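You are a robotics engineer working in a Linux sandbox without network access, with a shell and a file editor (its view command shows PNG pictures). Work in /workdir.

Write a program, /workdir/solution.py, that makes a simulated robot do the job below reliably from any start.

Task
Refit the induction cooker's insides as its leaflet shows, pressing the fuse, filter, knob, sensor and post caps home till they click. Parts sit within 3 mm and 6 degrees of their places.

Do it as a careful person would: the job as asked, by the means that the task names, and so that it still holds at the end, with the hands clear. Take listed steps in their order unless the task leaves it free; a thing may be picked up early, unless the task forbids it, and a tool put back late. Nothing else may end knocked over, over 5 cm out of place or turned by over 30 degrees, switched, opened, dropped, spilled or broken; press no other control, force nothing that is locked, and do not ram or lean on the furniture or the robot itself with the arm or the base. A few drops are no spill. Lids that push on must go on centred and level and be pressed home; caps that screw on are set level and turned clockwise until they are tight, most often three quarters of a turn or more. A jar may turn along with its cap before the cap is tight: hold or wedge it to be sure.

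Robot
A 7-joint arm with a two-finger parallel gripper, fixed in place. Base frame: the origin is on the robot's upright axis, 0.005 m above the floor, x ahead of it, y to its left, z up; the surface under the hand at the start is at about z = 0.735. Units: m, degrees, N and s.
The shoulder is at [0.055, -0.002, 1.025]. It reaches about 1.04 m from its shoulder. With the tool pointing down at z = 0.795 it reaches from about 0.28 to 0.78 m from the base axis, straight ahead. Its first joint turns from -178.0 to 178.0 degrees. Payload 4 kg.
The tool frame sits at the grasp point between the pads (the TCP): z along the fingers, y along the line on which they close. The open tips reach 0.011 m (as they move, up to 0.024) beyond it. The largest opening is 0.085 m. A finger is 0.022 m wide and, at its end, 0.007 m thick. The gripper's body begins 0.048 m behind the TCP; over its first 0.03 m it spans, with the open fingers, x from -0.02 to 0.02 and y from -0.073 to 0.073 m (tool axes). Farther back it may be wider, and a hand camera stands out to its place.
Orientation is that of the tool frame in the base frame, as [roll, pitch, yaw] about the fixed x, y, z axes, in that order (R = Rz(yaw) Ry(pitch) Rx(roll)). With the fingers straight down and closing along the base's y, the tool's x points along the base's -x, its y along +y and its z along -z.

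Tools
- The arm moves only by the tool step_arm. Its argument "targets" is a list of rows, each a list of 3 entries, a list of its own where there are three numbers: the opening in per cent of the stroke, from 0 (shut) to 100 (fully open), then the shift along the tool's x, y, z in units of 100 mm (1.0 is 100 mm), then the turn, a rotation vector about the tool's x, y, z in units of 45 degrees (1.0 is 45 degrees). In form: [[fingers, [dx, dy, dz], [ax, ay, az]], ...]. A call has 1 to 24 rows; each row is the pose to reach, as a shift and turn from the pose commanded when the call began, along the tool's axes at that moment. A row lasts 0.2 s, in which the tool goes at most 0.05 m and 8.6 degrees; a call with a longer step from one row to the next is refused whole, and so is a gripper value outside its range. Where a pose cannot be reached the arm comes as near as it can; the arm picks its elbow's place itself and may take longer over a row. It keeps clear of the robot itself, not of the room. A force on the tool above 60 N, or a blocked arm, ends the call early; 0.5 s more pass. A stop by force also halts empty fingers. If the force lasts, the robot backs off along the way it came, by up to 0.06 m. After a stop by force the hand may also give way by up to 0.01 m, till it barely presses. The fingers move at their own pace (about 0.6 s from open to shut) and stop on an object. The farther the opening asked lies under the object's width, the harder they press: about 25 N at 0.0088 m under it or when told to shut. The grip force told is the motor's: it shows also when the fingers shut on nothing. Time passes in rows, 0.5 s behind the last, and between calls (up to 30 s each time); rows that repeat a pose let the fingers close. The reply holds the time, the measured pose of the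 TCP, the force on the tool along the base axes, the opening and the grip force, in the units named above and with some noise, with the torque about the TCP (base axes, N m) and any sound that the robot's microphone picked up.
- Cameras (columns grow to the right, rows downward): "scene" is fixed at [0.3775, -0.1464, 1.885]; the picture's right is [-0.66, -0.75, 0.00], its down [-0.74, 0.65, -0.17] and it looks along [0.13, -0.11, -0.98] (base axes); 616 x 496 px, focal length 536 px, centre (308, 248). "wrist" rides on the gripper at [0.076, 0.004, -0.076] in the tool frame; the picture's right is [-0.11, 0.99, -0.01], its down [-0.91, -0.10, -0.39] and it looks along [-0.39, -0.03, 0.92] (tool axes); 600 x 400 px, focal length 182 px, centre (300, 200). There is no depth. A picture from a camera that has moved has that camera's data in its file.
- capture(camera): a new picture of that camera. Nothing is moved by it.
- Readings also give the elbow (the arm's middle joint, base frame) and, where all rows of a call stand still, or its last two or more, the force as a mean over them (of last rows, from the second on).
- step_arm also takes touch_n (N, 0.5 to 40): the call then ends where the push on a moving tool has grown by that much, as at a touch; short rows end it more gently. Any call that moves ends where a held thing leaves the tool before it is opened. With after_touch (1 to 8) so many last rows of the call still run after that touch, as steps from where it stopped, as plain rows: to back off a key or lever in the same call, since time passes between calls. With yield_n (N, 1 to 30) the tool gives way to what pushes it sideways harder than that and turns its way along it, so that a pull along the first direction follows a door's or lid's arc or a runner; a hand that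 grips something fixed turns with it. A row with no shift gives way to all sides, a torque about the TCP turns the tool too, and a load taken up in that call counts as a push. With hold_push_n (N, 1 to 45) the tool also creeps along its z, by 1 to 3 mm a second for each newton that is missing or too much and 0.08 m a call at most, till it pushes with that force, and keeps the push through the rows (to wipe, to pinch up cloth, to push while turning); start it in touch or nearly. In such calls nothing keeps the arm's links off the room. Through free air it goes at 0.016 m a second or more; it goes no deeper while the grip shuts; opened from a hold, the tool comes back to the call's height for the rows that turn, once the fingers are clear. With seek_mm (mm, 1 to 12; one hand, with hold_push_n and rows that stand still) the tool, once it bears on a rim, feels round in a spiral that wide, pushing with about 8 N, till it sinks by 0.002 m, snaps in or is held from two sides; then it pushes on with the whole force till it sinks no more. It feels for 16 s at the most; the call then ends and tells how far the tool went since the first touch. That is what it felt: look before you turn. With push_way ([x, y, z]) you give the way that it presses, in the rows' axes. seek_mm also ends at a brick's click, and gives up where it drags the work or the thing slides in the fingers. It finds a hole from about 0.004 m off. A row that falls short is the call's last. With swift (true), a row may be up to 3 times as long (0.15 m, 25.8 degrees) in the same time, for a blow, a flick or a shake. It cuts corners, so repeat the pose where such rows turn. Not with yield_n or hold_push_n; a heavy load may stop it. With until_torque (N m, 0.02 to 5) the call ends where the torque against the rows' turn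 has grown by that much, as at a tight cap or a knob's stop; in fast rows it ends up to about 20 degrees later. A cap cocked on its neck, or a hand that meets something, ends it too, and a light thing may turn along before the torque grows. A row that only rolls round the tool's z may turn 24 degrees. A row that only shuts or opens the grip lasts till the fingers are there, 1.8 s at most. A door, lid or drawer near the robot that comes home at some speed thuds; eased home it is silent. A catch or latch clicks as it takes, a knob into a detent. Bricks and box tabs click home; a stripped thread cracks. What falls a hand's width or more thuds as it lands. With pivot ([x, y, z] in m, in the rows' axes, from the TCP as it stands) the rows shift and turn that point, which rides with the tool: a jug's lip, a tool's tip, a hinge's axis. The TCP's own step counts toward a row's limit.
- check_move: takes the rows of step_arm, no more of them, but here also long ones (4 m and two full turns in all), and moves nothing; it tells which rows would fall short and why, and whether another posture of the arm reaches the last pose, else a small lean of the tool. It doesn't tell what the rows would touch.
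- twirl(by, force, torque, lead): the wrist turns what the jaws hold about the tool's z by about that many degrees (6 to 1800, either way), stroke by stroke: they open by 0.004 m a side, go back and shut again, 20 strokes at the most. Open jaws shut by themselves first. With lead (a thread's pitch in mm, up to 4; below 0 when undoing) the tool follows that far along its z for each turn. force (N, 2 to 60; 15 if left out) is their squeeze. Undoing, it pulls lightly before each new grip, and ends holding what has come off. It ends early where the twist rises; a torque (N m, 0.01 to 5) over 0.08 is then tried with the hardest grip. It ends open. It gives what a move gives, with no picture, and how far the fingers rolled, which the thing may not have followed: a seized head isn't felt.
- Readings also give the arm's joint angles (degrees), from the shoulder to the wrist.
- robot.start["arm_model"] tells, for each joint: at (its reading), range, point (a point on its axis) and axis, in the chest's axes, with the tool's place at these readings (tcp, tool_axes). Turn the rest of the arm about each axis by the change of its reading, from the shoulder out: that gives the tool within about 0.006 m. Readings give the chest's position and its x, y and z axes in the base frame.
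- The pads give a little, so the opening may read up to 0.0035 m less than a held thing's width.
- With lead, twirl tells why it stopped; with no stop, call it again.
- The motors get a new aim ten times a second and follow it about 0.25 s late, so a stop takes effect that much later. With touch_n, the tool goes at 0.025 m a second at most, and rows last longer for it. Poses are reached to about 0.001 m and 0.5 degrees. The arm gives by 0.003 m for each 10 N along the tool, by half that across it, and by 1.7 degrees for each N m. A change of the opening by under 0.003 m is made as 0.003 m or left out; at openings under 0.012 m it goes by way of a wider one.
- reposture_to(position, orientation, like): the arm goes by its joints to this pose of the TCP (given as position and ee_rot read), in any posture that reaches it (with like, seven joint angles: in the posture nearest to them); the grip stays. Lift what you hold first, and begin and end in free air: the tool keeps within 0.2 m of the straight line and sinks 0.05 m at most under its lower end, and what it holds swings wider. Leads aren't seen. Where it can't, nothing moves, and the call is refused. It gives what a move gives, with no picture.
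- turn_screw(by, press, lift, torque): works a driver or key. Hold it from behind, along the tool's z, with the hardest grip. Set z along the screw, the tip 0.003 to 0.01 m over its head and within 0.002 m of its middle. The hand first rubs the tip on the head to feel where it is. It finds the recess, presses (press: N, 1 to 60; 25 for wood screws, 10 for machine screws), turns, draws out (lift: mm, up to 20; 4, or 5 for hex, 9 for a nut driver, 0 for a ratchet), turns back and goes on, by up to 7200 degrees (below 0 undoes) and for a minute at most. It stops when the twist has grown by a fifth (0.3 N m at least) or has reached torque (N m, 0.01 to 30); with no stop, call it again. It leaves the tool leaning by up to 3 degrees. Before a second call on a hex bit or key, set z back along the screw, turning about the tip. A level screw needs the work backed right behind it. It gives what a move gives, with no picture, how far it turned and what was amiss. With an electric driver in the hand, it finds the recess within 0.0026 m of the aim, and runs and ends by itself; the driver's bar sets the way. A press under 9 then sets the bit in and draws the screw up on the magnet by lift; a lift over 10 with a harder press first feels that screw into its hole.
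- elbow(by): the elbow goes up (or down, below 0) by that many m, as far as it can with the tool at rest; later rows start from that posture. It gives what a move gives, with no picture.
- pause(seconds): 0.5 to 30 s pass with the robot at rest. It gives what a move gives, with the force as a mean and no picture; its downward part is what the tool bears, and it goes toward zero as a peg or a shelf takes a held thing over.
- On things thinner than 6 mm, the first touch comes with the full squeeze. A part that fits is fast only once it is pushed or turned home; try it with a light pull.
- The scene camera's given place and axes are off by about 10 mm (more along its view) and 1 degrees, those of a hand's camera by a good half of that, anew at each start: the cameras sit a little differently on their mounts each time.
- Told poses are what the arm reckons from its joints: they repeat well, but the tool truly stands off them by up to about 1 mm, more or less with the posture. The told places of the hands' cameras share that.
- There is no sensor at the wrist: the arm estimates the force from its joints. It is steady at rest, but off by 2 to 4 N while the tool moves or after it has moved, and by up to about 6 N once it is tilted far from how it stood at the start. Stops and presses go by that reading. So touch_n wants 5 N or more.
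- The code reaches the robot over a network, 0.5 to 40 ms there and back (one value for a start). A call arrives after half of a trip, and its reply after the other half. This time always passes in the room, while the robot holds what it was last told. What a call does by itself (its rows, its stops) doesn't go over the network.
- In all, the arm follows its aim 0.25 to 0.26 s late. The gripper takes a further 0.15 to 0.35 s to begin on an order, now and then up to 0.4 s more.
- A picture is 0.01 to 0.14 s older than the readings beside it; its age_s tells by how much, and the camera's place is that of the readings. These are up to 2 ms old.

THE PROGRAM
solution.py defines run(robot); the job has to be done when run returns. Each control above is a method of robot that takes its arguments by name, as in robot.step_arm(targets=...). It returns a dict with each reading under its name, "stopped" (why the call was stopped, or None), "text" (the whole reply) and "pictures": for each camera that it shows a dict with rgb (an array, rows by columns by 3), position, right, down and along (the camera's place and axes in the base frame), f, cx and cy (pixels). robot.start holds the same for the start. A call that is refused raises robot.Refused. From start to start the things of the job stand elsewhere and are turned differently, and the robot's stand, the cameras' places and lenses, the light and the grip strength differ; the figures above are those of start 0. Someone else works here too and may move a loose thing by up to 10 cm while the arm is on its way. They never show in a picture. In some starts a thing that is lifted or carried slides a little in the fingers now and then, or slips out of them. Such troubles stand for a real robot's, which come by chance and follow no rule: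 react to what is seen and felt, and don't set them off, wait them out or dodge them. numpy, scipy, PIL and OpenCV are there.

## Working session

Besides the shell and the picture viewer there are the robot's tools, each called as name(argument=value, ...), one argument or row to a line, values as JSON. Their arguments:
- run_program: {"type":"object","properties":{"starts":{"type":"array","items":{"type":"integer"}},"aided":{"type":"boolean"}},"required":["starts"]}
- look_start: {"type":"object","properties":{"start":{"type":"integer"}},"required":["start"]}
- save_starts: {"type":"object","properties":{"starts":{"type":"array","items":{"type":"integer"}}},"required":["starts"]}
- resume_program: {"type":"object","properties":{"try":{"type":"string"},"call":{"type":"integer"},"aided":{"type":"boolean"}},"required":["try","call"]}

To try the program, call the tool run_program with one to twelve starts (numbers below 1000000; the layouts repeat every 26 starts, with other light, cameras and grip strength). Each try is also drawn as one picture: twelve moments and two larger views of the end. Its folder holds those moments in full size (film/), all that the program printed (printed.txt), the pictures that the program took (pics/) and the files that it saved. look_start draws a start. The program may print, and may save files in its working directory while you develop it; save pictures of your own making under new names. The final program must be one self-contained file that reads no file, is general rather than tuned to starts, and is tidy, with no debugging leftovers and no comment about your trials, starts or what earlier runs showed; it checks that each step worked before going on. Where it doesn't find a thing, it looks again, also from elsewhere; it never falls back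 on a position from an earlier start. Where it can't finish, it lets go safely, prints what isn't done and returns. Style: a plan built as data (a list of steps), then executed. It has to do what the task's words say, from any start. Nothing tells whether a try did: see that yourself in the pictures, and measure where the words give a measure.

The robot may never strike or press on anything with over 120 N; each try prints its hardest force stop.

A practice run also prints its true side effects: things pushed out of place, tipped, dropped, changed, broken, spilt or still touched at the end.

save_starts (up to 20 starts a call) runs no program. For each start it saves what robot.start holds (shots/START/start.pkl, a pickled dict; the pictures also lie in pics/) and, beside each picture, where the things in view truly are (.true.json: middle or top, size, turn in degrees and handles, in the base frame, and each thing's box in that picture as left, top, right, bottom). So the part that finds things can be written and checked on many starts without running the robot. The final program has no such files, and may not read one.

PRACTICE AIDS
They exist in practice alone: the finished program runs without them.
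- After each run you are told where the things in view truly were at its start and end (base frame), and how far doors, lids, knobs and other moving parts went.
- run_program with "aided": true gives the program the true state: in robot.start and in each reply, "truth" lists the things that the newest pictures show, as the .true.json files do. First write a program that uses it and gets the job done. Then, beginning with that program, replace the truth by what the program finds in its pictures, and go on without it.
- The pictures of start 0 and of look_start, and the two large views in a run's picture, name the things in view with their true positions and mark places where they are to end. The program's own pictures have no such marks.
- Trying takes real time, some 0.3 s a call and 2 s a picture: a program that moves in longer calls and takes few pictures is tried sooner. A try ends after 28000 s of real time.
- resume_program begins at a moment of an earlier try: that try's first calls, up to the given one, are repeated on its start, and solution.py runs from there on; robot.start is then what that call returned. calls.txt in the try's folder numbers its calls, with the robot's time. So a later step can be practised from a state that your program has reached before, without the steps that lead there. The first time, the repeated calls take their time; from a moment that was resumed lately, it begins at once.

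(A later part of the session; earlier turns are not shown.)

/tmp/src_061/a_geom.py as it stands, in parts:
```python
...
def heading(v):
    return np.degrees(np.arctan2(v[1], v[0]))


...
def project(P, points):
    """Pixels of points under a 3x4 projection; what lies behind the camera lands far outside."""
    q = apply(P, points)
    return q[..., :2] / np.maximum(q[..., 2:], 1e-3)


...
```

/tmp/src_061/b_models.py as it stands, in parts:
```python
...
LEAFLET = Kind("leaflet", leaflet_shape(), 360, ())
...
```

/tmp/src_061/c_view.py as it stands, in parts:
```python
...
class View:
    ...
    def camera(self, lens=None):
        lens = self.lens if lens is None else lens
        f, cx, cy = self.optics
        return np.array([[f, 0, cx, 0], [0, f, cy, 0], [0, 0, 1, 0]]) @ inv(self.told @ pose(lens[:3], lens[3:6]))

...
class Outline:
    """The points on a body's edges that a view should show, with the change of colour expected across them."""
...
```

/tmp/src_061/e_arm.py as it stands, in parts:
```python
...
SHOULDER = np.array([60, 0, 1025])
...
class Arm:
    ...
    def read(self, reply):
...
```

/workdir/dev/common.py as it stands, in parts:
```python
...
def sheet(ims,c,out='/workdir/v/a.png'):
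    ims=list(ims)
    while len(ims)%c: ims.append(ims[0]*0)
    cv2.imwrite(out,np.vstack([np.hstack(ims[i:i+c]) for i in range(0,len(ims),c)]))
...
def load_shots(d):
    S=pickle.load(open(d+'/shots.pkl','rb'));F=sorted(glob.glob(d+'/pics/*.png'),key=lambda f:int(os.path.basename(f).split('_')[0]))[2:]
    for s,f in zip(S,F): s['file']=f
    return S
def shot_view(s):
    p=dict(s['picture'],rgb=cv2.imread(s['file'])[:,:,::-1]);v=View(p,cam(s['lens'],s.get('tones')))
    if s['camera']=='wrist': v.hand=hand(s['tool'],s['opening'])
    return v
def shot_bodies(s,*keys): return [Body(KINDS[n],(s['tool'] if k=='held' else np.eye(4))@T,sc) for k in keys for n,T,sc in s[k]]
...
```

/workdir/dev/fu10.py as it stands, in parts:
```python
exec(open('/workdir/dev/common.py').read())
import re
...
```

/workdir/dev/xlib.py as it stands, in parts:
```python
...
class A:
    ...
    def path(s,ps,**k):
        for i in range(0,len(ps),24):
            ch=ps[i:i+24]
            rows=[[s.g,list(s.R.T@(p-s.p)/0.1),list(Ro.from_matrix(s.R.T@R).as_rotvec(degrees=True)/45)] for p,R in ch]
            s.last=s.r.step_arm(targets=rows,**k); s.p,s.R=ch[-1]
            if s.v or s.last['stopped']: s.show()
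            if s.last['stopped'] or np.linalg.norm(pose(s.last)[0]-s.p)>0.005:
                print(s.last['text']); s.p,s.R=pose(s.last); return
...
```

```bash
cd /workdir && sed -n 274,495p src/f_job.py
```

```text
    def layings(self, step, part, view):
        """Lists of poses on the table for a part; the more easily it goes on from there to its seat, the earlier."""
        room = self.room(part, view)
        upright, *fallen = (self.laid(rest, room) for rest in rests(part.kind, self.scale))
        direct = self.graded(part, upright, self.seats(step))
        yield from direct
        yield from self.graded(part, upright, direct[-1])
        yield upright
        yield [raised(T, 4) for T in upright]  # the fingertips may reach a little under a part that is turned over
        for poses in self.graded(part, sum(fallen, []), upright[::2], True) + fallen:
            yield [raised(T, 4) for T in poses]


# ---------------------------------------------------------------- skills

HOME = from_polar(-45, 420, 1030)
PARKED = from_polar(-110, 330, 1080)
TOUR = [from_polar(azimuth, 560, 930, roll) for azimuth in (-90, -65, -40, -15, 10) for roll in (-90, 90)]
# Views of the chassis: the hand's roll, lean, height over the table and distance from the middle.
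CHASSIS_VIEWS = ((-160, 0, 190, 70), (-150, -25, 130, -10), (-70, 0, 130, 60),
                 (0, 20, 140, 110), (70, 0, 130, 60), (150, -25, 130, -10))
# Close looks at a part: the hand's rolls, how far around it is sought, the score that it needs, and any way up or not.
LOOKS = (((0,), 25, 1.1, False), ((0, -75, 75), 150, 1.0, True))
SIZES = np.arange(0.87, 1.16, 0.03)
NUDGES = ((0, 0), (0, 0), (1.2, 0), (-1.2, 0), (0, 1), (0, -1), (2.4, 0), (-2.4, 0))
PRESSES = (16, 26, 33, 39, 45, 45)
SLIDE_SPREAD = (0.5, 0.5, 1.2)
SIGHT_ERROR = 0.35
ATTEMPTS = 12
BORNE_OUT = 0.28


class Fitter:
    """Carries out the steps of the plan."""

    def __init__(self, robot):
        self.robot, self.arm, self.bench = robot, Arm(robot), Bench()
        self.scene, self.wrist = Camera(), Camera()
        self.step = self.held = self.hold = self.grip_support = None
        self.aim, self.mishaps = HOME, 0
        self.upset = False  # the step's part has been touched, so it may lie anyhow
        self.balked = False  # it would not click, so it is to be set in anew

    # ---- moving

    def in_hand(self, tool=None):
        return [self.held.posed((self.arm.pose if tool is None else tool) @ self.held.pose)] if self.held else []

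    def moving(self, tool):
        opening = self.arm.opening if self.held else min(self.arm.opening, self.arm.asked)
        return [hand(tool, round(opening)), *self.in_hand(tool)]

    def aloft(self, tool):
        """The tool pose raised till the hand and its load pass over the cooker and the parts."""
        top = max([self.bench.table] + [b.corners[:, 2].max() for b in self.bench.cooker + self.bench.loose])
        return raised(tool, max(0, top + 14 - min(b.foot[2] for b in self.moving(tool))))

    def is_free(self, tool):
        bodies, leaflets = (hand(tool, round(self.arm.asked)), *self.moving(tool)), self.bench.leaflets
        return stretch(tool) < REACH + 4 and not any(a.is_near(b, 15) for a in bodies for b in leaflets)

    def pulled_in(self, tool):
        place = polar(tool)
        place[1] = max(place[1], 300)
        while not self.is_free(from_polar(*place)) and place[1] > 350:
            place[1] -= 5
        return from_polar(*place)

    def move(self, goal, pace, **options):
        if not self.arm.line(goal, pace, **options):
            raise Trouble(f"the arm fell short ({self.arm.stopped})")

    def rise(self):
        goal = self.aloft(self.arm.pose)
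        if goal[2, 3] > self.arm.pose[2, 3] + 4:
            self.move(goal, 15)

    def travel(self, goal):
        """Go up, then round the robot to above the goal, clear of the leaflet."""
        self.rise()
        first, last = self.arm.polar, polar(self.pulled_in(self.aloft(goal)))
        for radius in (None, 600, 500, 400):
            stops = [first, *(np.r_[p[0], min(p[1], radius), p[2:]] for p in (first, last) if radius), last]
            poses = [T for a, b in zip(stops, stops[1:]) for T in sweep(a, b, 25 if self.held else 42)]
            if all(map(self.is_free, poses[2:])):
                break
        if not self.arm.follow([self.aloft(T) for T in poses]):
            raise Trouble(f"the arm was stopped on its way ({self.arm.stopped})")

    def straighten(self):
        """Bring the arm back into its usual posture, high up and near the robot."""
        self.rise()
        azimuth, _, _, roll, _, _ = here = self.arm.polar
        self.arm.follow(sweep(here, np.array([azimuth, *polar(HOME)[1:3], roll, 0, 0]), 42))
        note('straighten', self.arm.joints)
        for goal in (HOME, PARKED, from_polar(20, 420, 1030), from_polar(-45, 550, 1000)):
            with suppress(self.robot.Refused):
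                self.arm.reposture(goal)
                break

    # ---- looking

    def look(self):
        self.arm.pause()
        picture = self.robot.capture(camera="wrist")["pictures"]["wrist"]
        return View(picture, self.wrist, hand(self.arm.pose, self.arm.opening))

    def overview(self):
        self.travel(PARKED)
        return View(self.robot.capture(camera="scene")["pictures"]["scene"], self.scene)

    def lookouts(self):
        """Pictures of the table: from the fixed camera, then from the hand at one place after another."""
        yield self.overview()
        for place in TOUR:
            self.travel(place)
            yield self.look()

    def calibrate(self, view):
        """Find the chassis in a picture and view it from all round; True if the views agree."""
        bench = self.bench
        learn_table(view, bench.table)
        search = Search([view])
        finds = search.find_any_size(CHASSIS, SIZES, partial(sector, bench.table))
        if not finds or finds[0].score < 0.7:
            return False
        bench.cooker = [rough := finds[0].body]
        note('rough', np.array(finds[0][1:3]), rough.middle, rough.scale)
        if not bench.fixtures:
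            bench.find_leaflet(search)
        views = []
        for roll, lean, height, back in CHASSIS_VIEWS:
            middle = at(*rough.foot + height * UP, heading(rough.middle - SHOULDER) + roll)
            self.travel(middle @ at(-back) @ turned(x=180) @ turned(y=lean))
            views.append(self.look())
        learn_table(views[0], bench.table)
        for view in views[::-1]:
            lens_from_fingers(views)
            for find in Search([view]).find_any_size(CHASSIS, SIZES, partial(disc, rough.foot, 140))[:1]:
                chassis, support = lens_from_chassis(views, find.body)
                note('calibration', self.wrist.lens, chassis.pose[:3, 3], turn_of(chassis.pose), chassis.scale, support)
                if support > 0.36:
                    bench.cooker, bench.table, bench.scale = [chassis], chassis.pose[2, 3], chassis.scale
                    learn_cast(views[0], bench.others())
                    return True
        return False

    def get_ready(self):
        """Measure the cameras, the table's height and the parts' size on the chassis; then find the parts."""
        bench = self.bench
        self.arm.reposture(HOME)
        self.arm.asked = STROKE
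        if not any(map(self.calibrate, chain((self.overview() for _ in range(2)), self.lookouts()))):
            raise Trouble("the chassis was not found")
        view = self.overview()
        bench.mark_ground(bench.cooker[0])
        lens_from_known(view, bench.cooker[0])
        note('scene lens', self.scene.lens)
        bench.find_leaflet(Search([view], bench.cooker))
        learn_cast(view, bench.others())
        bench.survey(view)

    def look_at(self, spot, roll=0, aside=0):
        self.arm.asked = STROKE
        if self.arm.is_twisted:
            self.straighten()
        above = at(*spot + 70 * UP, heading(spot - SHOULDER) + roll)
        self.travel(above @ at(-10 if roll and not aside else -45, aside) @ turned(x=180) @ turned(y=12))
        return self.look()

    def locate(self, kind):
        """A loose part of this kind: a known one, or else one from new pictures."""
        bench, views = self.bench, []

        def known():
            return next((b for b in bench.loose[::-1] if b.kind is kind), None)

        if not known():
            self.arm.asked = STROKE
            for view in self.lookouts():
                views.append(view)
                bench.survey(view, [kind], self.upset or self.mishaps > 0)
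                if known():
                    break
        for view in views:
            if not known():
                bench.survey(view, [kind], True, 0.8)
        if not known():
            bench.decoys.clear()
            raise Trouble(f"the {kind.name} was not found")
        return known()

    def inspect(self, part):
        """Go over a loose part and find it from close by; if it may have moved or fallen, from three sides."""
        bench, views = self.bench, []
        bench.forget(part)
        for rolls, radius, least, any_way_up in LOOKS[bool(self.mishaps or self.upset or not part.is_upright):]:
            views += [self.look_at(part.foot, roll) for roll in rolls[len(views):]]
            area = partial(disc, np.r_[part.middle[:2], bench.table], radius)
            finds = bench.candidates(Search(views, bench.others()), part, area, any_way_up, 6)
            for find in finds[:1]:
                note('inspect', np.array(find[:3]), find.body.middle - part.middle, find.body.pose[2, :3], true_offset(find.body, np.eye(3)))
                if find.score > least - 0.02 * self.mishaps and find.support > BORNE_OUT:
                    return bench.adopt(self.examine(find.body, part) if any_way_up
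                                       else right_end_up(find.body, views, bench.others()))
        bench.decoys.append(part.middle)
        raise Trouble(f"the {part.kind.name} is not where it was seen")

    def examine(self, part, expected):
        """Look at a part aslant from four sides, to tell just how it lies."""
        bench = self.bench
        views = [self.look_at(part.foot, roll, aside) for roll, aside in grid((-45, 45), (-115, 115))]
        area = partial(disc, np.r_[part.middle[:2], bench.table], 10)
        search = Search(views, bench.others())
        for find in bench.candidates(search, expected, area, True, 3, [search.judge(part, part.play)])[:1]:
            part = find.body
            note('examine', np.array(find[:3]), part.pose[2, :3], true_offset(part, np.eye(3)))
        return right_end_up(part, views, bench.others())

    def track_part(self, part, views):
        bench = self.bench
```

```bash
cd /workdir && grep -n -i leaflet src/b_models.py; for d in runs/05[4-9]_* runs/06*; do echo "$d: $(grep -h ' leaflet ' $d/log.txt 2>/dev/null | tr '\n' '|' | tr -s ' ')"; done | cut -c1-200
```

```text
124:def leaflet_shape():
176:LEAFLET = Kind("leaflet", leaflet_shape(), 360, ())
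runs/054_start61: 
runs/055_start61: 
runs/056_start14314: [3 6] leaflet [0.76 0.43] [ 600.67 -631.62 870.58] 1.000|[25 13] leaflet [0.74 0.36] [ 634.47 -647.09 868.07] 1.000|
runs/056_start52: [3 6] leaflet [0.68 0.39] [ 708.65 -637.94 880.82] 1.080|[25 13] leaflet [0.67 0.44] [ 705.56 -622.31 875.38] 1.080|
runs/056_start56: [3 6] leaflet [0.66 0.41] [ 664.07 -615.85 865.47] 0.960|[97 77] leaflet [0.64 0.44] [ 665.62 -619.49 857.76] 0.960|
runs/056_start61: [3 6] leaflet [0.62 0.41] [ 599.23 -601.07 870.6 ] 1.000|[24 12] leaflet [0.65 0.5 ] [ 610.1 -616.82 868.89] 1.040|
runs/057_start56: [3 6] leaflet [0.66 0.41] [ 664.09 -615.87 865.47] 0.960|[98 70] leaflet [0.64 0.44] [ 665.43 -619.31 857.92] 0.960|
runs/057_start57: [3 6] leaflet [0.52 0.44] [ 924. -110.1 880.84] 1.080|[25 13] leaflet [0.53 0.47] [ 937.75 -105.69 881.07] 1.080|
runs/057_start61: [3 6] leaflet [0.62 0.41] [ 599.23 -601.07 870.6 ] 1.000|[24 13] leaflet [0.65 0.49] [ 610.8 -616.28 868.49] 1.040|
runs/057_start70: [3 6] leaflet [0.72 0.44] [ 839.19 -153.72 865.48] 0.960|[26 12] leaflet [0.72 0.37] [ 839.94 -185.14 860.05] 0.960|
runs/058_start56: [3 7] leaflet [0.66 0.41] [ 664.07 -615.85 865.47] 0.960|[98 76] leaflet [0.64 0.44] [ 665.18 -619.94 857.79] 0.960|
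runs/058_start57: [3 7] leaflet [0.52 0.45] [ 924. -110.09 880.84] 1.080|[25 16] leaflet [0.54 0.47] [ 937.57 -105.71 881.14] 1.080|
runs/058_start61: [3 6] leaflet [0.62 0.41] [ 599.24 -601.09 870.6 ] 1.000|[24 14] leaflet [0.64 0.49] [ 610.76 -615.96 868.65] 1.040|
runs/059_start35: [3 7] leaflet [0.67 0.44] [ 594.97 -611.96 875.7 ] 1.040|[24 16] leaflet [0.66 0.51] [ 612.77 -617.4 867.89] 1.040|
runs/059_start56: [3 7] leaflet [0.66 0.41] [ 664.07 -615.85 865.47] 0.960|[98 83] leaflet [0.64 0.44] [ 665.16 -619.5 857.8 ] 0.960|
runs/059_start61: [3 7] leaflet [0.62 0.41] [ 599.25 -601.17 870.6 ] 1.000|[24 15] leaflet [0.64 0.51] [ 610.58 -616.17 868.86] 1.040|
runs/060_start35: [3 6] leaflet [0.67 0.44] [ 594.98 -611.96 875.71] 1.040|[24 13] leaflet [0.66 0.51] [ 612.33 -616.74 868.13] 1.040|
runs/060_start59: [3 6] leaflet [0.63 0.37] [ 691.52 -601.64 880.81] 1.080|[24 13] leaflet [0.63 0.39] [ 688.29 -598.81 885.57] 1.080|
runs/061_start19994: [3 9] leaflet [0.63 0.38] [ 715. -628.62 880.83] 1.080|[25 28] leaflet [0.62 0.4 ] [ 701.81 -621.03 876.2 ] 1.080|
runs/061_start20022: [3 9] leaflet [0.59 0.4 ] [ 668.18 -730.11 875.73] 1.040|[24 18] leaflet [0.61 0.49] [ 662.08 -702.78 885.66] 1.040|
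runs/061_start20055: [3 8] leaflet [0.68 0.46] [ 619.97 -600.18 875.71] 1.040|[24 18] leaflet [0.68 0.43] [ 611.52 -617.25 869.27] 1.040|
runs/061_start20086: [3 8] leaflet [0.66 0.48] [ 643.01 -630.31 870.56] 1.000|[46 48] leaflet [0.65 0.47] [ 631.63 -643.57 867.11] 1.000|
runs/061_start20119: [3 8] leaflet [0.59 0.46] [ 598.32 -743.88 875.71] 1.040|[25 23] leaflet [0.62 0.49] [ 579.66 -755.94 872.3 ] 1.040|
runs/061_start20146: [3 9] leaflet [0.65 0.4 ] [ 593.81 -696.26 865.47] 0.960|[24 19] leaflet [0.68 0.43] [ 609.84 -703.44 875.44] 0.960|
runs/061_start20173: [3 8] leaflet [0.7 0.38] [ 751.33 -656.84 885.94] 1.120|[25 32] leaflet [0.71 0.42] [ 737.2 -667.41 894.34] 1.120|
runs/061_start20200: [3 9] leaflet [0.58 0.41] [ 619.44 -715.39 875.7 ] 1.040|[25 31] leaflet [0.6 0.45] [ 593.91 -716.29 882.37] 1.040|
runs/061_start20227: [3 8] leaflet [0.7 0.38] [ 858.95 -126.17 875.71] 1.040|[26 22] leaflet [0.69 0.39] [ 836.34 -134.52 873.48] 1.000|
runs/061_start20229: [3 8] leaflet [0.65 0.38] [ 672.53 -634.51 875.71] 1.040|[24 18] leaflet [0.66 0.4 ] [ 648.86 -644.51 875.55] 1.040|
runs/061_start20257: [3 8] leaflet [0.67 0.34] [ 568.65 -646.94 880.81] 1.080|[24 18] leaflet [0.65 0.34] [ 600.28 -648.79 880.83] 1.040|
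runs/061_start20284: [3 8] leaflet [0.71 0.36] [ 665.89 -607.28 865.48] 0.960|[25 18] leaflet [0.73 0.36] [ 665.02 -622.77 857.83] 0.960|
runs/062_start20173: [3 9] leaflet [0.7 0.38] [ 751.32 -656.92 885.94] 1.120|[25 18] leaflet [0.71 0.41] [ 738.96 -669.25 894.59] 1.120|
runs/062_start26005: [3 9] leaflet [0.61 0.48] [ 935.25 -104.7 880.82] 1.080|[26 18] leaflet [0.59 0.37] [ 937.85 -113.08 880.05] 1.080|
runs/062_start26032: [3 9] leaflet [0.67 0.29] [ 658.15 -597.1 880.83] 1.080|[25 22] leaflet [0.68 0.46] [ 628.41 -585.57 873.19] 1.080|
runs/062_start26059: [3 9] leaflet [0.79 0.42] [ 714.3 -610.28 880.82] 1.080|[24 23] leaflet [0.81 0.49] [ 689.19 -600.04 884.74] 1.080|
runs/062_start26086: [3 9] leaflet [0.67 0.41] [ 783.06 -594.96 880.83] 1.080|[25 19] leaflet [0.67 0.42] [ 776.12 -591.07 874.41] 1.080|
runs/062_start26114: [3 8] leaflet [0.67 0.39] [ 799.33 -616.97 875.7 ] 1.040|[25 17] leaflet [0.65 0.42] [ 799.7 -609.28 869.92] 1.040|
runs/062_start26141: [3 8] leaflet [0.61 0.49] [ 604.4 -600.39 870.59] 1.000|[24 17] leaflet [0.59 0.41] [ 614.09 -640.96 866.07] 1.040|
runs/062_start26168: [3 9] leaflet [0.41 0.49] [ 169.46 -914.56 875.71] 1.040|[25 18] leaflet [0.56 0.07] [ 536.43 -440.69 845.9 ] 0.880|
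runs/062_start26195: [3 9] leaflet [0.6 0.42] [ 652.55 -576.71 875.72] 1.040|[25 18] leaflet [0.63 0.37] [ 652.42 -599.08 881.67] 1.040|
runs/062_start26223: [3 8] leaflet [0.69 0.39] [ 592.58 -801.01 875.71] 1.040|[24 18] leaflet [0.72 0.43] [ 581.53 -790.06 884.73] 1.040|
runs/062_start26250: [3 9] leaflet [0.57 0.34] [ 658.31 -605.35 885.92] 1.120|[24 19] leaflet [0.58 0.42] [ 651.05 -604.55 885.57] 1.080|
runs/062_start26277: [3 9] leaflet [0.55 0.5 ] [ 606.76 -712.52 870.58] 1.000|[24 18] leaflet [0.26 0.74] [ 540.41 -620.89 849.9 ] 0.880|
```

```bash
cd /workdir && sed -n 115,140p src/b_models.py; cat dev/common.py; ls runs/062_start26168/pics | head; cat runs/062_start26168/printed.txt | cut -c1-200 | head -40
```

```text
def sleeve_shape():
    return Shape([rod(0, 0, 7.9, 0, 27.8, "blue"), rod(0, 0, 4, 27.8, 27.8, "hole")], 0.5)


def cap_shape():
    return Shape([rod(0, 0, 8.3, 0, 14.8, "lime"), *underside(4, "hole")], 0.5)


def leaflet_shape():
    rhombus = np.array([(-35, -12), (11, -27), (35, 12), (-10, 27)])
    card = [box(0, 150, 400, 290, -3, 0, "white"), box(113.5, 49, 56, 64, 0, 0, "black"),
            prism(1.3 * rhombus + (-38, 52), 0, 0, "black"), prism(rhombus + (-154, 213), 0, 0, "black")]
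    card += [prism(rhombus + spot, 0, 0, "grey")
             for spot in ((-154, 45), (-154, 130), (0, 130), (77, 130), (-77, 213), (154, 213))]
    card += [box(*spot, 72, 58, 0, 0, "grey") for spot in ((-77, 130), (154, 130), (0, 213), (77, 213))]
    return Shape(moved(turned(x=59), *card), 2)


def fingertip(opening):
    """How far the fingers reach beyond the TCP."""
    return np.sqrt(57.5 ** 2 - (opening / 2 - 5.7) ** 2) - 33.3


def plate(outline, half_width):
    """A piece of the gripper with this outline in the tool's y and z."""
import pickle,sys,os,glob,json,time
for f in sorted(glob.glob('/workdir/src/*.py')): exec(compile(open(f).read(),f,'exec'))
np.set_printoptions(precision=2,suppress=True,linewidth=200)
def draw(view,body,outl,N=450,half=None,c=None,sup=None,gamma=.7):
    P=view.camera();c=body.middle if c is None else c;half=half or norm(body.shape.high-body.shape.low)*.56+6
    z=c-view.eye;D=norm(z);z/=D;x=unit(np.cross(z,view.told[:3,1]));y=np.cross(z,x);f=N/2*D/half
    H=P[:,:3]@np.array([x,y,z]).T@inv(np.array([[f,0,N/2],[0,f,N/2],[0,0,1]]))
    im=cv2.warpPerspective((255*(view.rgb[:,:,::-1]/255)**gamma).astype(np.uint8),H,(N,N),flags=cv2.INTER_CUBIC|cv2.WARP_INVERSE_MAP)
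    for k,u in enumerate(project(inv(H)@P@body.frame,outl.points)):
        if 0<=u.min() and u.max()<N-1: im[int(u[1]+.5),int(u[0]+.5)]=(0,255,255) if sup is None or sup[k]>.4 else (255,0,255)
    return im
def sheet(ims,c,out='/workdir/v/a.png'):
    ims=list(ims)
    while len(ims)%c: ims.append(ims[0]*0)
    cv2.imwrite(out,np.vstack([np.hstack(ims[i:i+c]) for i in range(0,len(ims),c)]))
def tool_of(r):
    T=pose(np.array(r['position'])*1000);T[:3,:3]=Rotation.from_euler('xyz',r['ee_rot'],degrees=True).as_matrix();return T
KINDS={k.name:k for k in list(globals().values()) if isinstance(k,Kind)}
def load_shots(d):
    S=pickle.load(open(d+'/shots.pkl','rb'));F=sorted(glob.glob(d+'/pics/*.png'),key=lambda f:int(os.path.basename(f).split('_')[0]))[2:]
    for s,f in zip(S,F): s['file']=f
    return S
def shot_view(s):
    p=dict(s['picture'],rgb=cv2.imread(s['file'])[:,:,::-1]);v=View(p,cam(s['lens'],s.get('tones')))
    if s['camera']=='wrist': v.hand=hand(s['tool'],s['opening'])
    return v
def shot_bodies(s,*keys): return [Body(KINDS[n],(s['tool'] if k=='held' else np.eye(4))@T,sc) for k in keys for n,T,sc in s[k]]
TRUE = {'cooker chassis': CHASSIS, 'power board': POWER_BOARD, 'heat sink': HEAT_SINK, 'cooling fan': FAN, 'display board': DISPLAY, 'induction coil': COIL, 'blue sleeve': SLEEVE, 'ceramic fuse': FUSE, 'mains filter': FILTER, 'red dial knob': KNOB, 'heat sensor': SENSOR, 'green post cap': CAP}
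NAMES={id(k.shape):k.name for k in KINDS.values()}
def true_bodies(T):
    c=[o for o in T if 'chassis' in o['name']][0];S=(c['size'][0]+c['size'][1])/.52;Z=c['foot_top_z'][0]*1000
    B=[Body(TRUE[o['name']],at(o['centre'][0]*1000,o['centre'][1]*1000,Z+13.2*S*('fuse' in o['name']),o['yaw'])@at(y=12*S*('coil' in o['name'])),S) for o in T if o['name'] in TRUE]
    return B+[Body(CRADLE,x.pose@at(z=-13.2*S),S) for x in B if x.shape is FUSE.shape],S,Z
def start_shot(k):
    from scipy.optimize import least_squares
    st=pickle.load(open(f'/workdir/shots/{k}/start.pkl','rb'));T=json.load(open(f'/workdir/shots/{k}/pics/000_scene.true.json'))['things']
    v=View(st['pictures']['scene'],Camera());t=[o for o in T if max(o['size'])<.1 and 'box' in o]
    lens=least_squares(lambda x:np.r_[(project(v.camera(x),np.array([o['centre'] for o in t])*1000)-[(np.add(o['box'][:2],o['box'][2:])-1)/2 for o in t]).ravel(),x/[10,10,15,1,1,1]*.5],np.zeros(6),loss='soft_l1').x
    return st,T,lens
def cam(lens,tones=None):
    c=Camera();c.lens[:]=lens
    if tones is not None: c.tones[:]=tones
    return c
def note(*a): pass
def parked(k):
    d=sorted(glob.glob(f'/workdir/runs/01[0-3]_start{k}'))[-1];S=load_shots(d);s=S[0]
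    return dict(s['picture'],rgb=cv2.imread(s['file'])[:,:,::-1]),s['truth']
def bench_at(d,call):
    S=load_shots(d); s=[x for x in S if x['call']<=call][-1]; b=Bench(); first=next(x for x in S if x['loose'])
    b.cooker,b.loose,b.fixtures=(shot_bodies(s,k) for k in ('cooker','loose','fixtures')); b.table,b.scale=s['table'],b.cooker[0].scale
    for x in shot_bodies(first,'loose','cooker','fixtures'): b.mark_ground(x)
    return b,shot_view(s)
000_scene.json
000_scene.png
000_wrist.json
000_wrist.png
004_scene.json
004_scene.png
009_wrist.json
009_wrist.png
012_wrist.json
012_wrist.png
Mishap: something is in the way.
Mishap: the hand cannot get at the power board.
Mishap: the power board is not where it was seen.
ness
    seen = cv2.remap(self.unexplained, u / depth, v / depth, cv2.INTER_LINEAR)
cv2.error: OpenCV(4.12.0) /io/opencv/modules/imgproc/src/imgwarp.cpp:1713: error: (-215:Assertion failed) dst.cols < SHRT_MAX && dst.rows < SHRT_MAX && src.cols < SHRT_MAX && src.rows < SHRT_MAX in fu
```

```bash
cd /workdir && cat src/c_view.py
```

```text
# ---------------------------------------------------------------- pictures and edge fitting

def tone(rgb):
    """Log brightness (halved), red over green and blue over yellow; shade changes only the first."""
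    r, g, b = np.moveaxis(np.log(np.maximum(np.float32(rgb), 0) + 12), -1, 0)
    return np.stack([(r + g + b) / 6, r - g, b - (r + g) / 2], -1)


TONES = tone(list(COLOURS.values()))
VAGUE = np.isin(list(COLOURS), ("metal", "hole"))
SIDE_SHADE, HOLE_SHADE = 0.27, 0.15
EDGE_NOISE = 0.5
ASKEW = (5, 5, 5, 15, 15, 15)


class Camera:
    """What is learnt about a camera: the shift and turn that correct its told place, and how it shows colours."""

    def __init__(self):
        self.lens, self.tones = np.zeros(6), TONES.copy()


def sample(image, pixels, how=cv2.INTER_LINEAR):
    return cv2.remap(image, pixels.astype(np.float32), None, how)


class Body:
    """A thing of some kind at a pose."""

    def __init__(self, kind, where, scale=1.0):
        self.kind, self.shape, self.pose, self.scale = kind, kind.shape, where, scale

    @property
    def frame(self):
        return self.pose * [self.scale, self.scale, self.scale, 1]

    @property
    def middle(self):
        return apply(self.frame, self.shape.middle)

    @property
    def corners(self):
        return apply(self.frame, self.shape.corners)

    @property
    def radius(self):
        return norm(self.shape.high - self.shape.low) * self.scale / 2

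    @property
    def foot(self):
        return np.r_[self.middle[:2], self.corners[:, 2].min()]

    @property
    def is_upright(self):
        return self.pose[2, 2] > 0.9

    @property
    def period(self):
        """The turn about the upright after which it looks the same."""
        return self.kind.period if abs(self.pose[2, 2]) > 0.9 else 360

    @property
    def is_level(self):
        return abs(self.pose[2, 0]) < 0.004 if self.kind is FUSE else abs(self.pose[2, :3]).max() > 0.99999

    @property
    def play(self):
        """The spread of its pose: on a level surface it can only shift and turn."""
        return (10, 10, 0.03, 0.01, 0.01, 0.01 if self.period == ROUND else 10) if self.is_level else ASKEW

    def posed(self, where):
        return Body(self.kind, where, self.scale)

    def cast(self, eye, rays):
        back = inv(self.frame)
        depth, solid, normal = self.shape.cast(apply(back, eye), rays @ back[:3, :3].T)
        colours = np.array([list(COLOURS).index(s.colour) for s in self.shape.solids])
        return depth, colours[solid], normal @ self.pose[:3, :3].T

    def gap(self, other, limit):
        """The room between two bodies (below 0: they overlap), up to limit."""
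        apart = cdist(*(apply(b.frame, b.shape.centres) for b in (self, other)))
        if (apart > np.add.outer(self.shape.radii * self.scale, other.shape.radii * other.scale) + limit).all():
            return limit
        return min(a.shape.gap(apply(inv(a.frame) @ b.frame, b.shape.sparse), limit / a.scale) * a.scale
                   for a, b in ((self, other), (other, self)))

    def is_near(self, other, distance):
        return self.gap(other, distance + 1) < distance

    def overlaps(self, other):
        core = Body(self.kind, self.pose @ pose(self.shape.middle * self.scale / 2), self.scale / 2)
        return core.gap(other, 0) < -0.4


def hand(tool, opening):
    return Body(Kind("hand", hand_shape(round(opening, 1)), 360, ()), tool)


class View:
    """A picture, with the hand as it stood if that is in it."""

    def __init__(self, picture, camera, gripper=None):
        self.rgb, self.lens, self.tones, self.hand = np.float32(picture["rgb"]), camera.lens, camera.tones, gripper
        axes = np.transpose([picture[name] for name in ("right", "down", "along")])
        self.told = pose(np.array(picture["position"]) * 1000, turn_of(axes))
        self.optics = np.array([picture["f"], picture["cx"] - 0.5, picture["cy"] - 0.5])

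    def camera(self, lens=None):
        lens = self.lens if lens is None else lens
        f, cx, cy = self.optics
        return np.array([[f, 0, cx, 0], [0, f, cy, 0], [0, 0, 1, 0]]) @ inv(self.told @ pose(lens[:3], lens[3:6]))

    @property
    def eye(self):
        return apply(self.told, self.lens[:3])

    def rays(self, pixels, lens=None):
        return np.c_[pixels, np.ones(len(pixels))] @ inv(self.camera(lens)[:, :3]).T

    def shows(self, pixels, margin=4):
        return ((pixels > margin) & (pixels < np.array(self.rgb.shape[1::-1]) - 1 - margin)).all(-1)

    def trace(self, pixels, bodies):
        """What the pixels would show of the bodies: depth, body's number, colour's number and normal."""
        rays, n = self.rays(pixels), len(pixels)
        depth, owner, colour, normal = np.full(n, 1e5), np.full(n, -1), np.zeros(n, int), np.zeros((n, 3))
        for k, body in enumerate(bodies):
            t, paint, face = body.cast(self.eye, rays)
            first = t < depth
            depth[first], owner[first], colour[first], normal[first] = t[first], k, paint[first], face[first]
        return depth, owner, colour, normal


class Outline:
    """The points on a body's edges that a view should show, with the change of colour expected across them."""

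    def __init__(self, body, view, others=(), pitch=1.5):
        shape, P = body.shape, view.camera() @ body.frame
        sight = apply(inv(body.frame), view.eye) - shape.points
        a, b = (sight * shape.face_a).sum(1) > 0, (sight * shape.face_b).sum(1) > 0
        index = np.flatnonzero((a != b) | (a & shape.creased))
        pixels = project(P, shape.points[index])
        step = project(P, shape.points[index] + shape.tangents[index] * shape.spacing) - pixels
        keep = view.shows(pixels) & (shape.rank[index] * pitch < norm(step, axis=1))
        points, pixels, across = shape.points[index[keep]], pixels[keep], unit(step[keep])[:, ::-1] * [1, -1]
        bodies = [body, *others] + ([view.hand] if view.hand not in (None, body) else [])
        traced = view.trace(np.vstack([pixels + 0.2 * across, pixels - 0.2 * across]), bodies)
        depth, owner, colour, normal = (v.reshape(2, len(points), *v.shape[1:]) for v in traced)
        distance = apply(P, points)[:, 2]
        slack = 2.5 * distance / view.optics[0]
        differs = ((colour[0] != colour[1]) | ((normal[0] * normal[1]).sum(1) < 0.8)
                   | (abs(depth[0] - depth[1]) > 4 * slack))
        keep = differs & ((owner == 0) & (abs(depth - distance) < slack)).any(0) & (depth > distance - slack).all(0)
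        self.view, self.points, self.across = view, points[keep], across[keep]
        self.contrast = np.subtract(*view.tones[colour[:, keep]])
        self.plain = (norm(self.contrast, axis=1) > 0.25) & ~VAGUE[colour[:, keep]].any(0)

    def match(self, P, window):
        """For each point, the likeliest edge within the window (pixels) and how much it is to be trusted."""
        pixels = project(P, self.points)
        if not len(pixels):
            return pixels, np.zeros(0)
        steps = np.arange(-np.ceil(2 * window) - 3, np.ceil(2 * window) + 4) / 2
        line = pixels[:, None] + steps[:, None] * self.across[:, None]
        along = self.across[:, None, ::-1] * [0.5, -0.5]
        profile = sum(sample(self.view.rgb, line + k * along, cv2.INTER_CUBIC) for k in (-1, 1)) / 2
        light = np.maximum(profile, 0) ** 2 / (2 * np.maximum(profile.mean((1, 2), keepdims=True), 20))
        slope = norm(light[:, 2:] - light[:, :-2], axis=2)
        before, here, after = slope[:, :-2], slope[:, 1:-1], slope[:, 2:]
        tones = tone(profile)
        alike = (unit(tones[:, 4:] - tones[:, :-4]) * unit(self.contrast)[:, None]).sum(2)
        agrees = np.where(self.plain[:, None], np.clip(2 * alike - 0.4, 0, 1), min(1, 1.5 / window))
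        strength = here ** 2 / (here ** 2 + (6 + 0.1 * profile[:, 2:-2].mean(2)) ** 2)
        trust = ((here >= before) & (here > after)) * strength * agrees
        best = np.arange(len(pixels)), (trust * np.sqrt(here) * np.exp(-(steps[2:-2] / window) ** 2)).argmax(1)
        bend = np.minimum(before[best] - 2 * here[best] + after[best], -1e-6)
        offset = steps[2:-2][best[1]] + np.clip((before[best] - after[best]) / bend / 4, -0.25, 0.25)
        return pixels + offset[:, None] * self.across, trust[best] ** 2


def fit_edges(outlines, cameras, x, spread, windows):
    """Adjust x, expected within spread of 0, till the outlines lie on edges under the projections cameras(x).

    Returns x, its covariance and, for each outline, how well each of its points is borne out.
    """
    x, spread = np.array(x, float), np.array(spread, float)
    for window in windows:
        start = np.array(cameras(x))
        slopes = np.stack([(np.array(cameras(x + 1e-3 * e)) - start) / 1e-3 for e in np.eye(len(x))], -1)
        rows, misses, trusts = [], [], []
        for outline, P, slope in zip(outlines, start, slopes):
            found, trust = outline.match(P, window)
            points, pixels = np.c_[outline.points, np.ones(len(found))], project(P, outline.points)
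            line = np.c_[outline.across, -(outline.across * pixels).sum(1)] / (points @ P[2])[:, None]
            rows.append((line[:, :, None] * points[:, None]).reshape(-1, 12) @ slope.reshape(12, -1))
            misses.append(((found - pixels) * outline.across).sum(1))
            trusts.append(trust)
        J, miss, trust, step = np.vstack(rows), np.hstack(misses), np.hstack(trusts), 0 * x
        for _ in range(5):
            weight = trust / (1 + ((miss - J @ step) / (0.6 * window)) ** 2) ** 2 / EDGE_NOISE ** 2
            covariance = inv((J.T * weight) @ J + np.diag(spread ** -2))
            step = covariance @ (J.T @ (weight * miss) - x / spread ** 2)
        x += step
    return x, covariance, [np.sqrt(t) * np.exp(-((m - r @ step) / 0.7) ** 2) for r, m, t in zip(rows, misses, trusts)]


def share(support):
    return sum(s.sum() for s in support) / (sum(map(len, support)) + 3)


Fit = namedtuple("Fit", "move support")
# The stages of a fit, each with the windows (pixels) in which edges are sought.
NEAR = ((3, 2), (1.5, 1, 1))
FAR_OFF = ((7, 5, 4), *NEAR)


def fit(bodies, views, spread, others=(), axes=np.eye(4), stages=NEAR):
    """The move that brings the bodies, as one, onto their edges; it is expected within spread, given in the axes."""
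    centre = shifted(axes, bodies[0].middle - axes[:3, 3])
    x = np.zeros(6)

    def move(x):
        return centre @ pose(x[:3], x[3:]) @ inv(centre)

    def cameras(x):
        return [P @ body.frame for P in [view.camera() @ move(x) for view in views] for body in bodies]

    for windows in stages:
        now = [body.posed(move(x) @ body.pose) for body in bodies]
        outlines = [Outline(body, view, [b for b in (*now, *others) if b is not body])
                    for view in views for body in now]
        x, _, support = fit_edges(outlines, cameras, x, spread, windows)
    return Fit(move(x), share(support))
```

```bash
cd /workdir && export OMP_NUM_THREADS=1 && cat > /tmp/lf.py <<'E'
exec(open('/workdir/dev/common.py').read())
ims=[]
for d in ('runs/062_start26168','runs/062_start26277'):
    S=load_shots(d); sc=[s for s in S if s['camera']=='scene']
    for i in (0,1):
        s=sc[i]; v=shot_view(s)
        nxt=S[S.index(s)+1] if False else [x for x in S if x['call']>s['call']][0]
        if i==1: v.lens[:]=sc[2]['lens']
        im=cv2.imread(s['file'])
        for b in shot_bodies(nxt,'fixtures'):
            if b.kind is LEAFLET:
                o=Outline(b,v)
                for u in project(v.camera()@b.frame,o.points): im[int(u[1]+.5),int(u[0]+.5)]=(0,0,255)
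        ims.append(im)
sheet(ims,2)
E
python3 /tmp/lf.py; grep -n -E "leaflet|scene lens|calibration|rough" runs/062_start26168/log.txt runs/062_start26277/log.txt
```

```text
runs/062_start26168/log.txt:1:[3 5] rough [0.64 0.54] [ 443.24 -426.38  771.51] 1.050
runs/062_start26168/log.txt:2:[3 9] leaflet [0.41 0.49] [ 169.46 -914.56  875.71] 1.040
runs/062_start26168/log.txt:3:[22 13] calibration [-3.04 -1.3  13.38 -0.47 -0.35 -0.48] [ 441.62 -419.91  730.64] [   0.07    0.1  -124.51] 1.072 0.571
runs/062_start26168/log.txt:4:[25 15] scene lens [ 7.62 -7.4  -8.15 -0.67 -0.59 -0.96]
runs/062_start26168/log.txt:5:[25 18] leaflet [0.56 0.07] [ 536.43 -440.69  845.9 ] 0.880
runs/062_start26277/log.txt:1:[3 5] rough [0.74 0.49] [ 320.02 -515.08  769.7 ] 0.990
runs/062_start26277/log.txt:2:[3 9] leaflet [0.55 0.5 ] [ 606.76 -712.52  870.58] 1.000
runs/062_start26277/log.txt:3:[21 14] calibration [ 2.69 -2.96 -0.38  0.11  0.5  -0.39] [ 358.57 -509.24  734.63] [  -0.02   -0.   -126.49] 0.990 0.602
runs/062_start26277/log.txt:4:[24 15] scene lens [-5.39 13.37 25.52  1.54 -0.72  0.18]
runs/062_start26277/log.txt:5:[24 18] leaflet [0.26 0.74] [ 540.41 -620.89  849.9 ] 0.880
```

View /workdir/v/a.png

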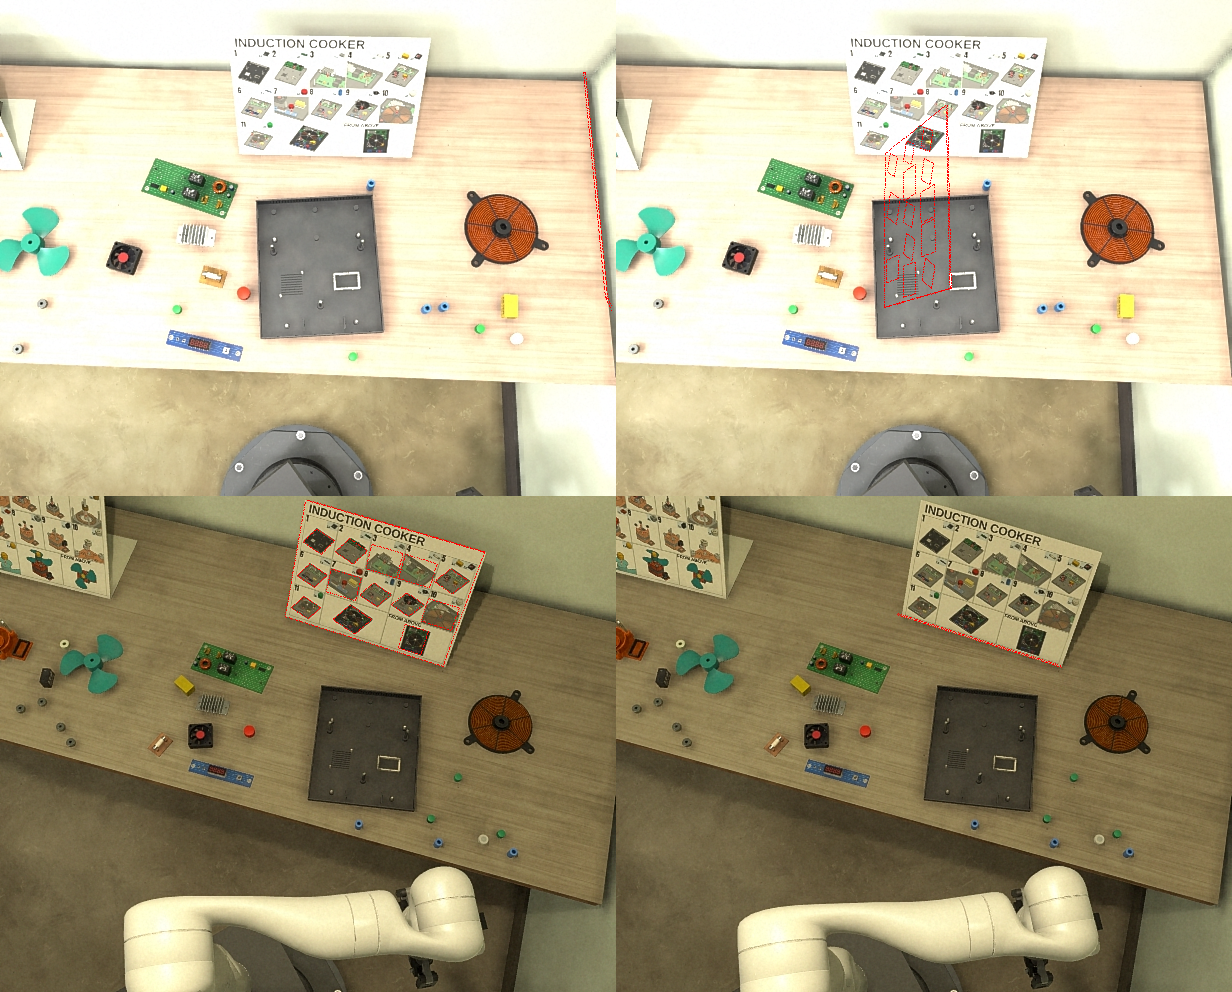

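```bash
cd /workdir && export OMP_NUM_THREADS=1 && nproc; ls shots | tr '\n' ' '; python3 - <<'E'
import json
T=json.load(open('/workdir/shots/12/pics/000_scene.true.json'))
for o in T['things']: print({k:o[k] for k in o if k in('name','centre','size','yaw','box')})
E
ls -d runs/*/ | wc -l; ls runs/*/shots.pkl | wc -l; sed -n 1,30p src/b_models.py
```

```text
1
0 1 10 11 12 13 14 15 16 17 18 19 2 20 21 22 23 24 25 26 27 28 29 3 30 31 4 5 6 7 8 9 {'name': 'cooker chassis', 'centre': [0.441, -0.421, 0.763], 'size': [0.257, 0.3, 0.064], 'yaw': -124.0, 'box': [245, 185, 369, 319]}
{'name': 'power board', 'centre': [0.762, -0.303, 0.746], 'size': [0.204, 0.086, 0.03], 'yaw': -146.0, 'box': [137, 159, 229, 213]}
{'name': 'heat sink', 'centre': [0.659, -0.25, 0.744], 'size': [0.084, 0.039, 0.027], 'yaw': 46.0, 'box': [171, 217, 209, 239]}
{'name': 'cooling fan', 'centre': [0.711, -0.098, 0.741], 'size': [0.06, 0.06, 0.019], 'yaw': 127.0, 'box': [106, 235, 140, 267]}
{'name': 'display board', 'centre': [0.453, -0.128, 0.741], 'size': [0.161, 0.032, 0.02], 'yaw': -141.0, 'box': [165, 315, 224, 339]}
{'name': 'induction coil', 'centre': [0.26, -0.778, 0.741], 'size': [0.21, 0.189, 0.019], 'yaw': -166.0, 'box': [440, 180, 519, 250]}
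{'name': 'blue sleeve', 'centre': [0.514, -0.626, 0.746], 'size': [0.017, 0.016, 0.03], 'yaw': -26.0, 'box': [348, 172, 356, 184]}
{'name': 'blue sleeve', 'centre': [0.228, -0.542, 0.746], 'size': [0.017, 0.016, 0.03], 'yaw': -71.0, 'box': [402, 283, 412, 294]}
{'name': 'blue sleeve', 'centre': [0.209, -0.574, 0.746], 'size': [0.017, 0.016, 0.03], 'yaw': -106.0, 'box': [418, 281, 428, 291]}
{'name': 'ceramic fuse', 'centre': [0.562, -0.227, 0.745], 'size': [0.041, 0.01, 0.01], 'yaw': -143.0, 'box': [197, 260, 216, 268]}
{'name': 'mains filter', 'centre': [0.126, -0.685, 0.744], 'size': [0.047, 0.028, 0.026], 'yaw': 138.0, 'box': [476, 272, 492, 295]}
{'name': 'red dial knob', 'centre': [0.491, -0.259, 0.739], 'size': [0.028, 0.028, 0.016], 'yaw': 31.0, 'box': [230, 273, 242, 287]}
{'name': 'heat sensor', 'centre': [0.067, -0.651, 0.741], 'size': [0.024, 0.024, 0.019], 'yaw': -99.0, 'box': [486, 307, 497, 318]}
{'name': 'green post cap', 'centre': [0.128, -0.606, 0.739], 'size': [0.018, 0.018, 0.016], 'yaw': -130.0, 'box': [453, 300, 462, 310]}
{'name': 'green post cap', 'centre': [0.245, -0.36, 0.739], 'size': [0.018, 0.018, 0.016], 'yaw': -127.0, 'box': [336, 329, 345, 339]}
{'name': 'green post cap', 'centre': [0.549, -0.126, 0.739], 'size': [0.018, 0.018, 0.016], 'yaw': 47.0, 'box': [170, 292, 179, 301]}
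211
166


# ---------------------------------------------------------------- the cooker's parts, at nominal size

COLOURS = dict(table=(146, 129, 99), black=(48, 45, 41), slate=(68, 65, 59), white=(212, 204, 186), green=(52, 90, 52),
               lime=(58, 142, 72), navy=(58, 76, 110), blue=(72, 108, 150), red=(175, 54, 48), yellow=(190, 158, 36),
               copper=(110, 50, 18), brass=(150, 115, 36), wood=(135, 94, 56), metal=(160, 155, 141), hole=(36, 33, 30),
               grey=(100, 98, 90))
POSTS = ((-88, 33), (88, 33), (0, -81))
COIL_Y = 9
FIN_PITCH = 6.89
FUSE_HEIGHT = 13.2
BOTH = (-1, 1)


def pin(x, y, r, z0, z1, taper):
    return [rod(x, y, r, z0, z1 - taper, "metal", n=16), rod(x, y, r, z1 - taper, z1, "metal", 0.6 * r, n=16)]


def eyelet(x, y):
    return [rod(x, y, 4.75, 2, 2, "white"), rod(x, y, 3, 2.02, 2.02, "hole")]


def underside(r, colour):
    return moved(turned(x=180), rod(0, 0, r, 0, 0, colour))


def chassis_shape():
    solids = [box(0, 0, 240, 280, 4, 8, "slate"), box(0, 138.6, 240, 2.8, 8, 29.7, "slate"),
              box(0, -138.6, 234.4, 2.8, 8, 16.7, "slate"), box(0, 0, 160, 200, 0, 4, "slate")]
```

```bash
cd /workdir && export OMP_NUM_THREADS=1 && cat > dev/lfset.py <<'E'
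exec(open('/workdir/dev/common.py').read())
out={}
for d in sorted(glob.glob('runs/0*_start*')):
    if not os.path.exists(d+'/shots.pkl'): continue
    n=int(d.split('start')[1])
    try: S=load_shots(d)
    except Exception as e: continue
    sc=[s for s in S if s['camera']=='scene']
    if len(sc)<2 or S[0]['camera']!='scene' or 'fixtures' not in S[0] or S[0]['cooker']: continue
    after=[x for x in S if x['call']>sc[1]['call']]
    if not after: continue
    a=after[0]
    lens=None
    for l in open(d+'/log.txt') if os.path.exists(d+'/log.txt') else []:
        if 'scene lens' in l: lens=np.array(l.split('scene lens')[1].strip(' []\n').split(),float)
    if lens is None: continue
    out[n]=dict(d=d,first=sc[0],second=sc[1],lens=lens,cooker=a['cooker'],fixtures=a['fixtures'],loose=a['loose'],table=a['table'],rough=S[1]['cooker'],fix1=S[1]['fixtures'])
pickle.dump(out,open('/tmp/lfset.pkl','wb'))
print(len(out))
for n in sorted(out,key=lambda n:(n%26,n)):
    o=out[n]; ch=o['cooker'][0][1]
    L=[(T,sc) for nm,T,sc in o['fixtures'] if nm=='leaflet']
    for T,sc in L:
        p=T[:3,3]
        print(n%26,n,p[:2].round(),'yaw %.0f'%heading(T[:,1]),'az %.0f'%heading(p-SHOULDER),'r %.0f'%norm((p-SHOULDER)[:2]),'chyaw %.0f'%heading(ch[:,1]),'%.2f'%sc, 'camdown %.0f'%heading(-np.array(o['first']['picture']['down'])))
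E
python3 dev/lfset.py | awk '{k=$1; if(c[k]++<2) print}'
```

```text
102
0 0 [ 638. -573.] yaw -38 az -45 r 814 chyaw -41 1.08 camdown -41
0 26 [ 636. -569.] yaw -38 az -45 r 810 chyaw -41 1.08 camdown -35
1 1 [ 597. -582.] yaw -48 az -47 r 792 chyaw -44 1.04 camdown -91
1 27 [ 610. -564.] yaw -50 az -46 r 788 chyaw -44 1.04 camdown -96
2 2 [ 611. -637.] yaw -50 az -49 r 842 chyaw -59 1.04 camdown -32
2 28 [ 613. -636.] yaw -49 az -49 r 843 chyaw -59 1.04 camdown -61
3 3 [ 539. -590.] yaw -47 az -51 r 760 chyaw -53 1.08 camdown -8
3 29 [ 537. -601.] yaw -47 az -52 r 767 chyaw -53 1.04 camdown -3
4 4 [ 620. -561.] yaw -51 az -45 r 793 chyaw -32 0.96 camdown -67
4 30 [ 615. -560.] yaw -51 az -45 r 789 chyaw -32 0.96 camdown -7
5 5 [ 856. -113.] yaw 1 az -8 r 804 chyaw -98 1.12 camdown -7
5 31 [ 853. -111.] yaw 1 az -8 r 801 chyaw -98 1.12 camdown 13
6 6 [ 568. -531.] yaw -42 az -46 r 735 chyaw -53 1.08 camdown -31
6 32 [ 565. -533.] yaw -44 az -47 r 734 chyaw -53 1.08 camdown -28
7 7 [ 627. -544.] yaw -42 az -44 r 786 chyaw -54 1.08 camdown -43
7 33 [ 623. -541.] yaw -42 az -44 r 781 chyaw -54 1.08 camdown 7
8 8 [ 723. -523.] yaw -53 az -38 r 844 chyaw -51 1.08 camdown -69
8 34 [ 721. -524.] yaw -53 az -38 r 844 chyaw -51 1.08 camdown -64
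9 9 [ 552. -560.] yaw -43 az -49 r 745 chyaw 126 1.04 camdown -37
9 35 [ 553. -561.] yaw -43 az -49 r 747 chyaw 126 1.04 camdown -88
10 10 [ 735. -562.] yaw -35 az -40 r 878 chyaw -67 1.04 camdown -70
10 36 [ 732. -560.] yaw -35 az -40 r 875 chyaw -67 1.04 camdown -61
11 11 [ 562. -584.] yaw -48 az -49 r 770 chyaw -37 1.04 camdown -21
11 37 [ 565. -582.] yaw -48 az -49 r 771 chyaw -38 1.00 camdown 17
12 12 [ 634. -587.] yaw -39 az -46 r 821 chyaw -35 0.96 camdown -39
12 38 [ 633. -586.] yaw -39 az -46 r 820 chyaw -34 0.96 camdown -24
13 13 [ 594. -536.] yaw -45 az -45 r 757 chyaw -43 1.04 camdown -90
13 39 [ 598. -541.] yaw -44 az -45 r 763 chyaw -43 1.04 camdown -43
14 14 [ 584. -586.] yaw -50 az -48 r 786 chyaw -47 1.00 camdown -7
14 40 [ 585. -581.] yaw -51 az -48 r 783 chyaw -47 1.00 camdown -97
15 15 [ 524. -727.] yaw -52 az -57 r 863 chyaw -60 1.04 camdown -3
15 41 [ 524. -729.] yaw -52 az -58 r 864 chyaw -60 1.04 camdown -6
16 16 [ 589. -545.] yaw -46 az -46 r 760 chyaw -37 1.08 camdown -24
16 42 [ 591. -548.] yaw -45 az -46 r 763 chyaw -37 1.08 camdown -19
17 17 [ 597. -653.] yaw -50 az -51 r 845 chyaw -37 1.00 camdown -38
17 43 [ 601. -646.] yaw -52 az -50 r 843 chyaw -36 1.00 camdown -118
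18 18 [ 763. -171.] yaw -6 az -14 r 723 chyaw -13 1.00 camdown -54
18 44 [ 765. -170.] yaw -7 az -14 r 725 chyaw -13 1.00 camdown -36
19 19 [ 608. -558.] yaw -40 az -45 r 782 chyaw -59 1.04 camdown 16
19 45 [ 607. -563.] yaw -40 az -46 r 785 chyaw -59 1.04 camdown -36
20 20 [ 566. -588.] yaw -47 az -49 r 776 chyaw -33 1.08 camdown 15
20 46 [ 566. -588.] yaw -47 az -49 r 776 chyaw -33 1.08 camdown -34
21 21 [ 519. -700.] yaw -43 az -57 r 837 chyaw -65 1.04 camdown -93
21 47 [ 521. -705.] yaw -43 az -57 r 843 chyaw -66 1.04 camdown -40
22 22 [ 557. -651.] yaw -46 az -53 r 819 chyaw -40 0.96 camdown 12
22 48 [ 564. -650.] yaw -47 az -52 r 822 chyaw -40 0.96 camdown -55
23 23 [ 674. -605.] yaw -48 az -45 r 862 chyaw -50 1.12 camdown -31
23 49 [ 677. -604.] yaw -47 az -44 r 864 chyaw -49 1.12 camdown 5
24 24 [ 545. -653.] yaw -52 az -53 r 814 chyaw -61 1.04 camdown -73
24 50 [ 546. -652.] yaw -53 az -53 r 813 chyaw -61 1.04 camdown -83
25 25 [ 760. -134.] yaw 6 az -11 r 713 chyaw -176 1.04 camdown 5
25 51 [ 763. -135.] yaw 6 az -11 r 716 chyaw -176 1.04 camdown -62
```

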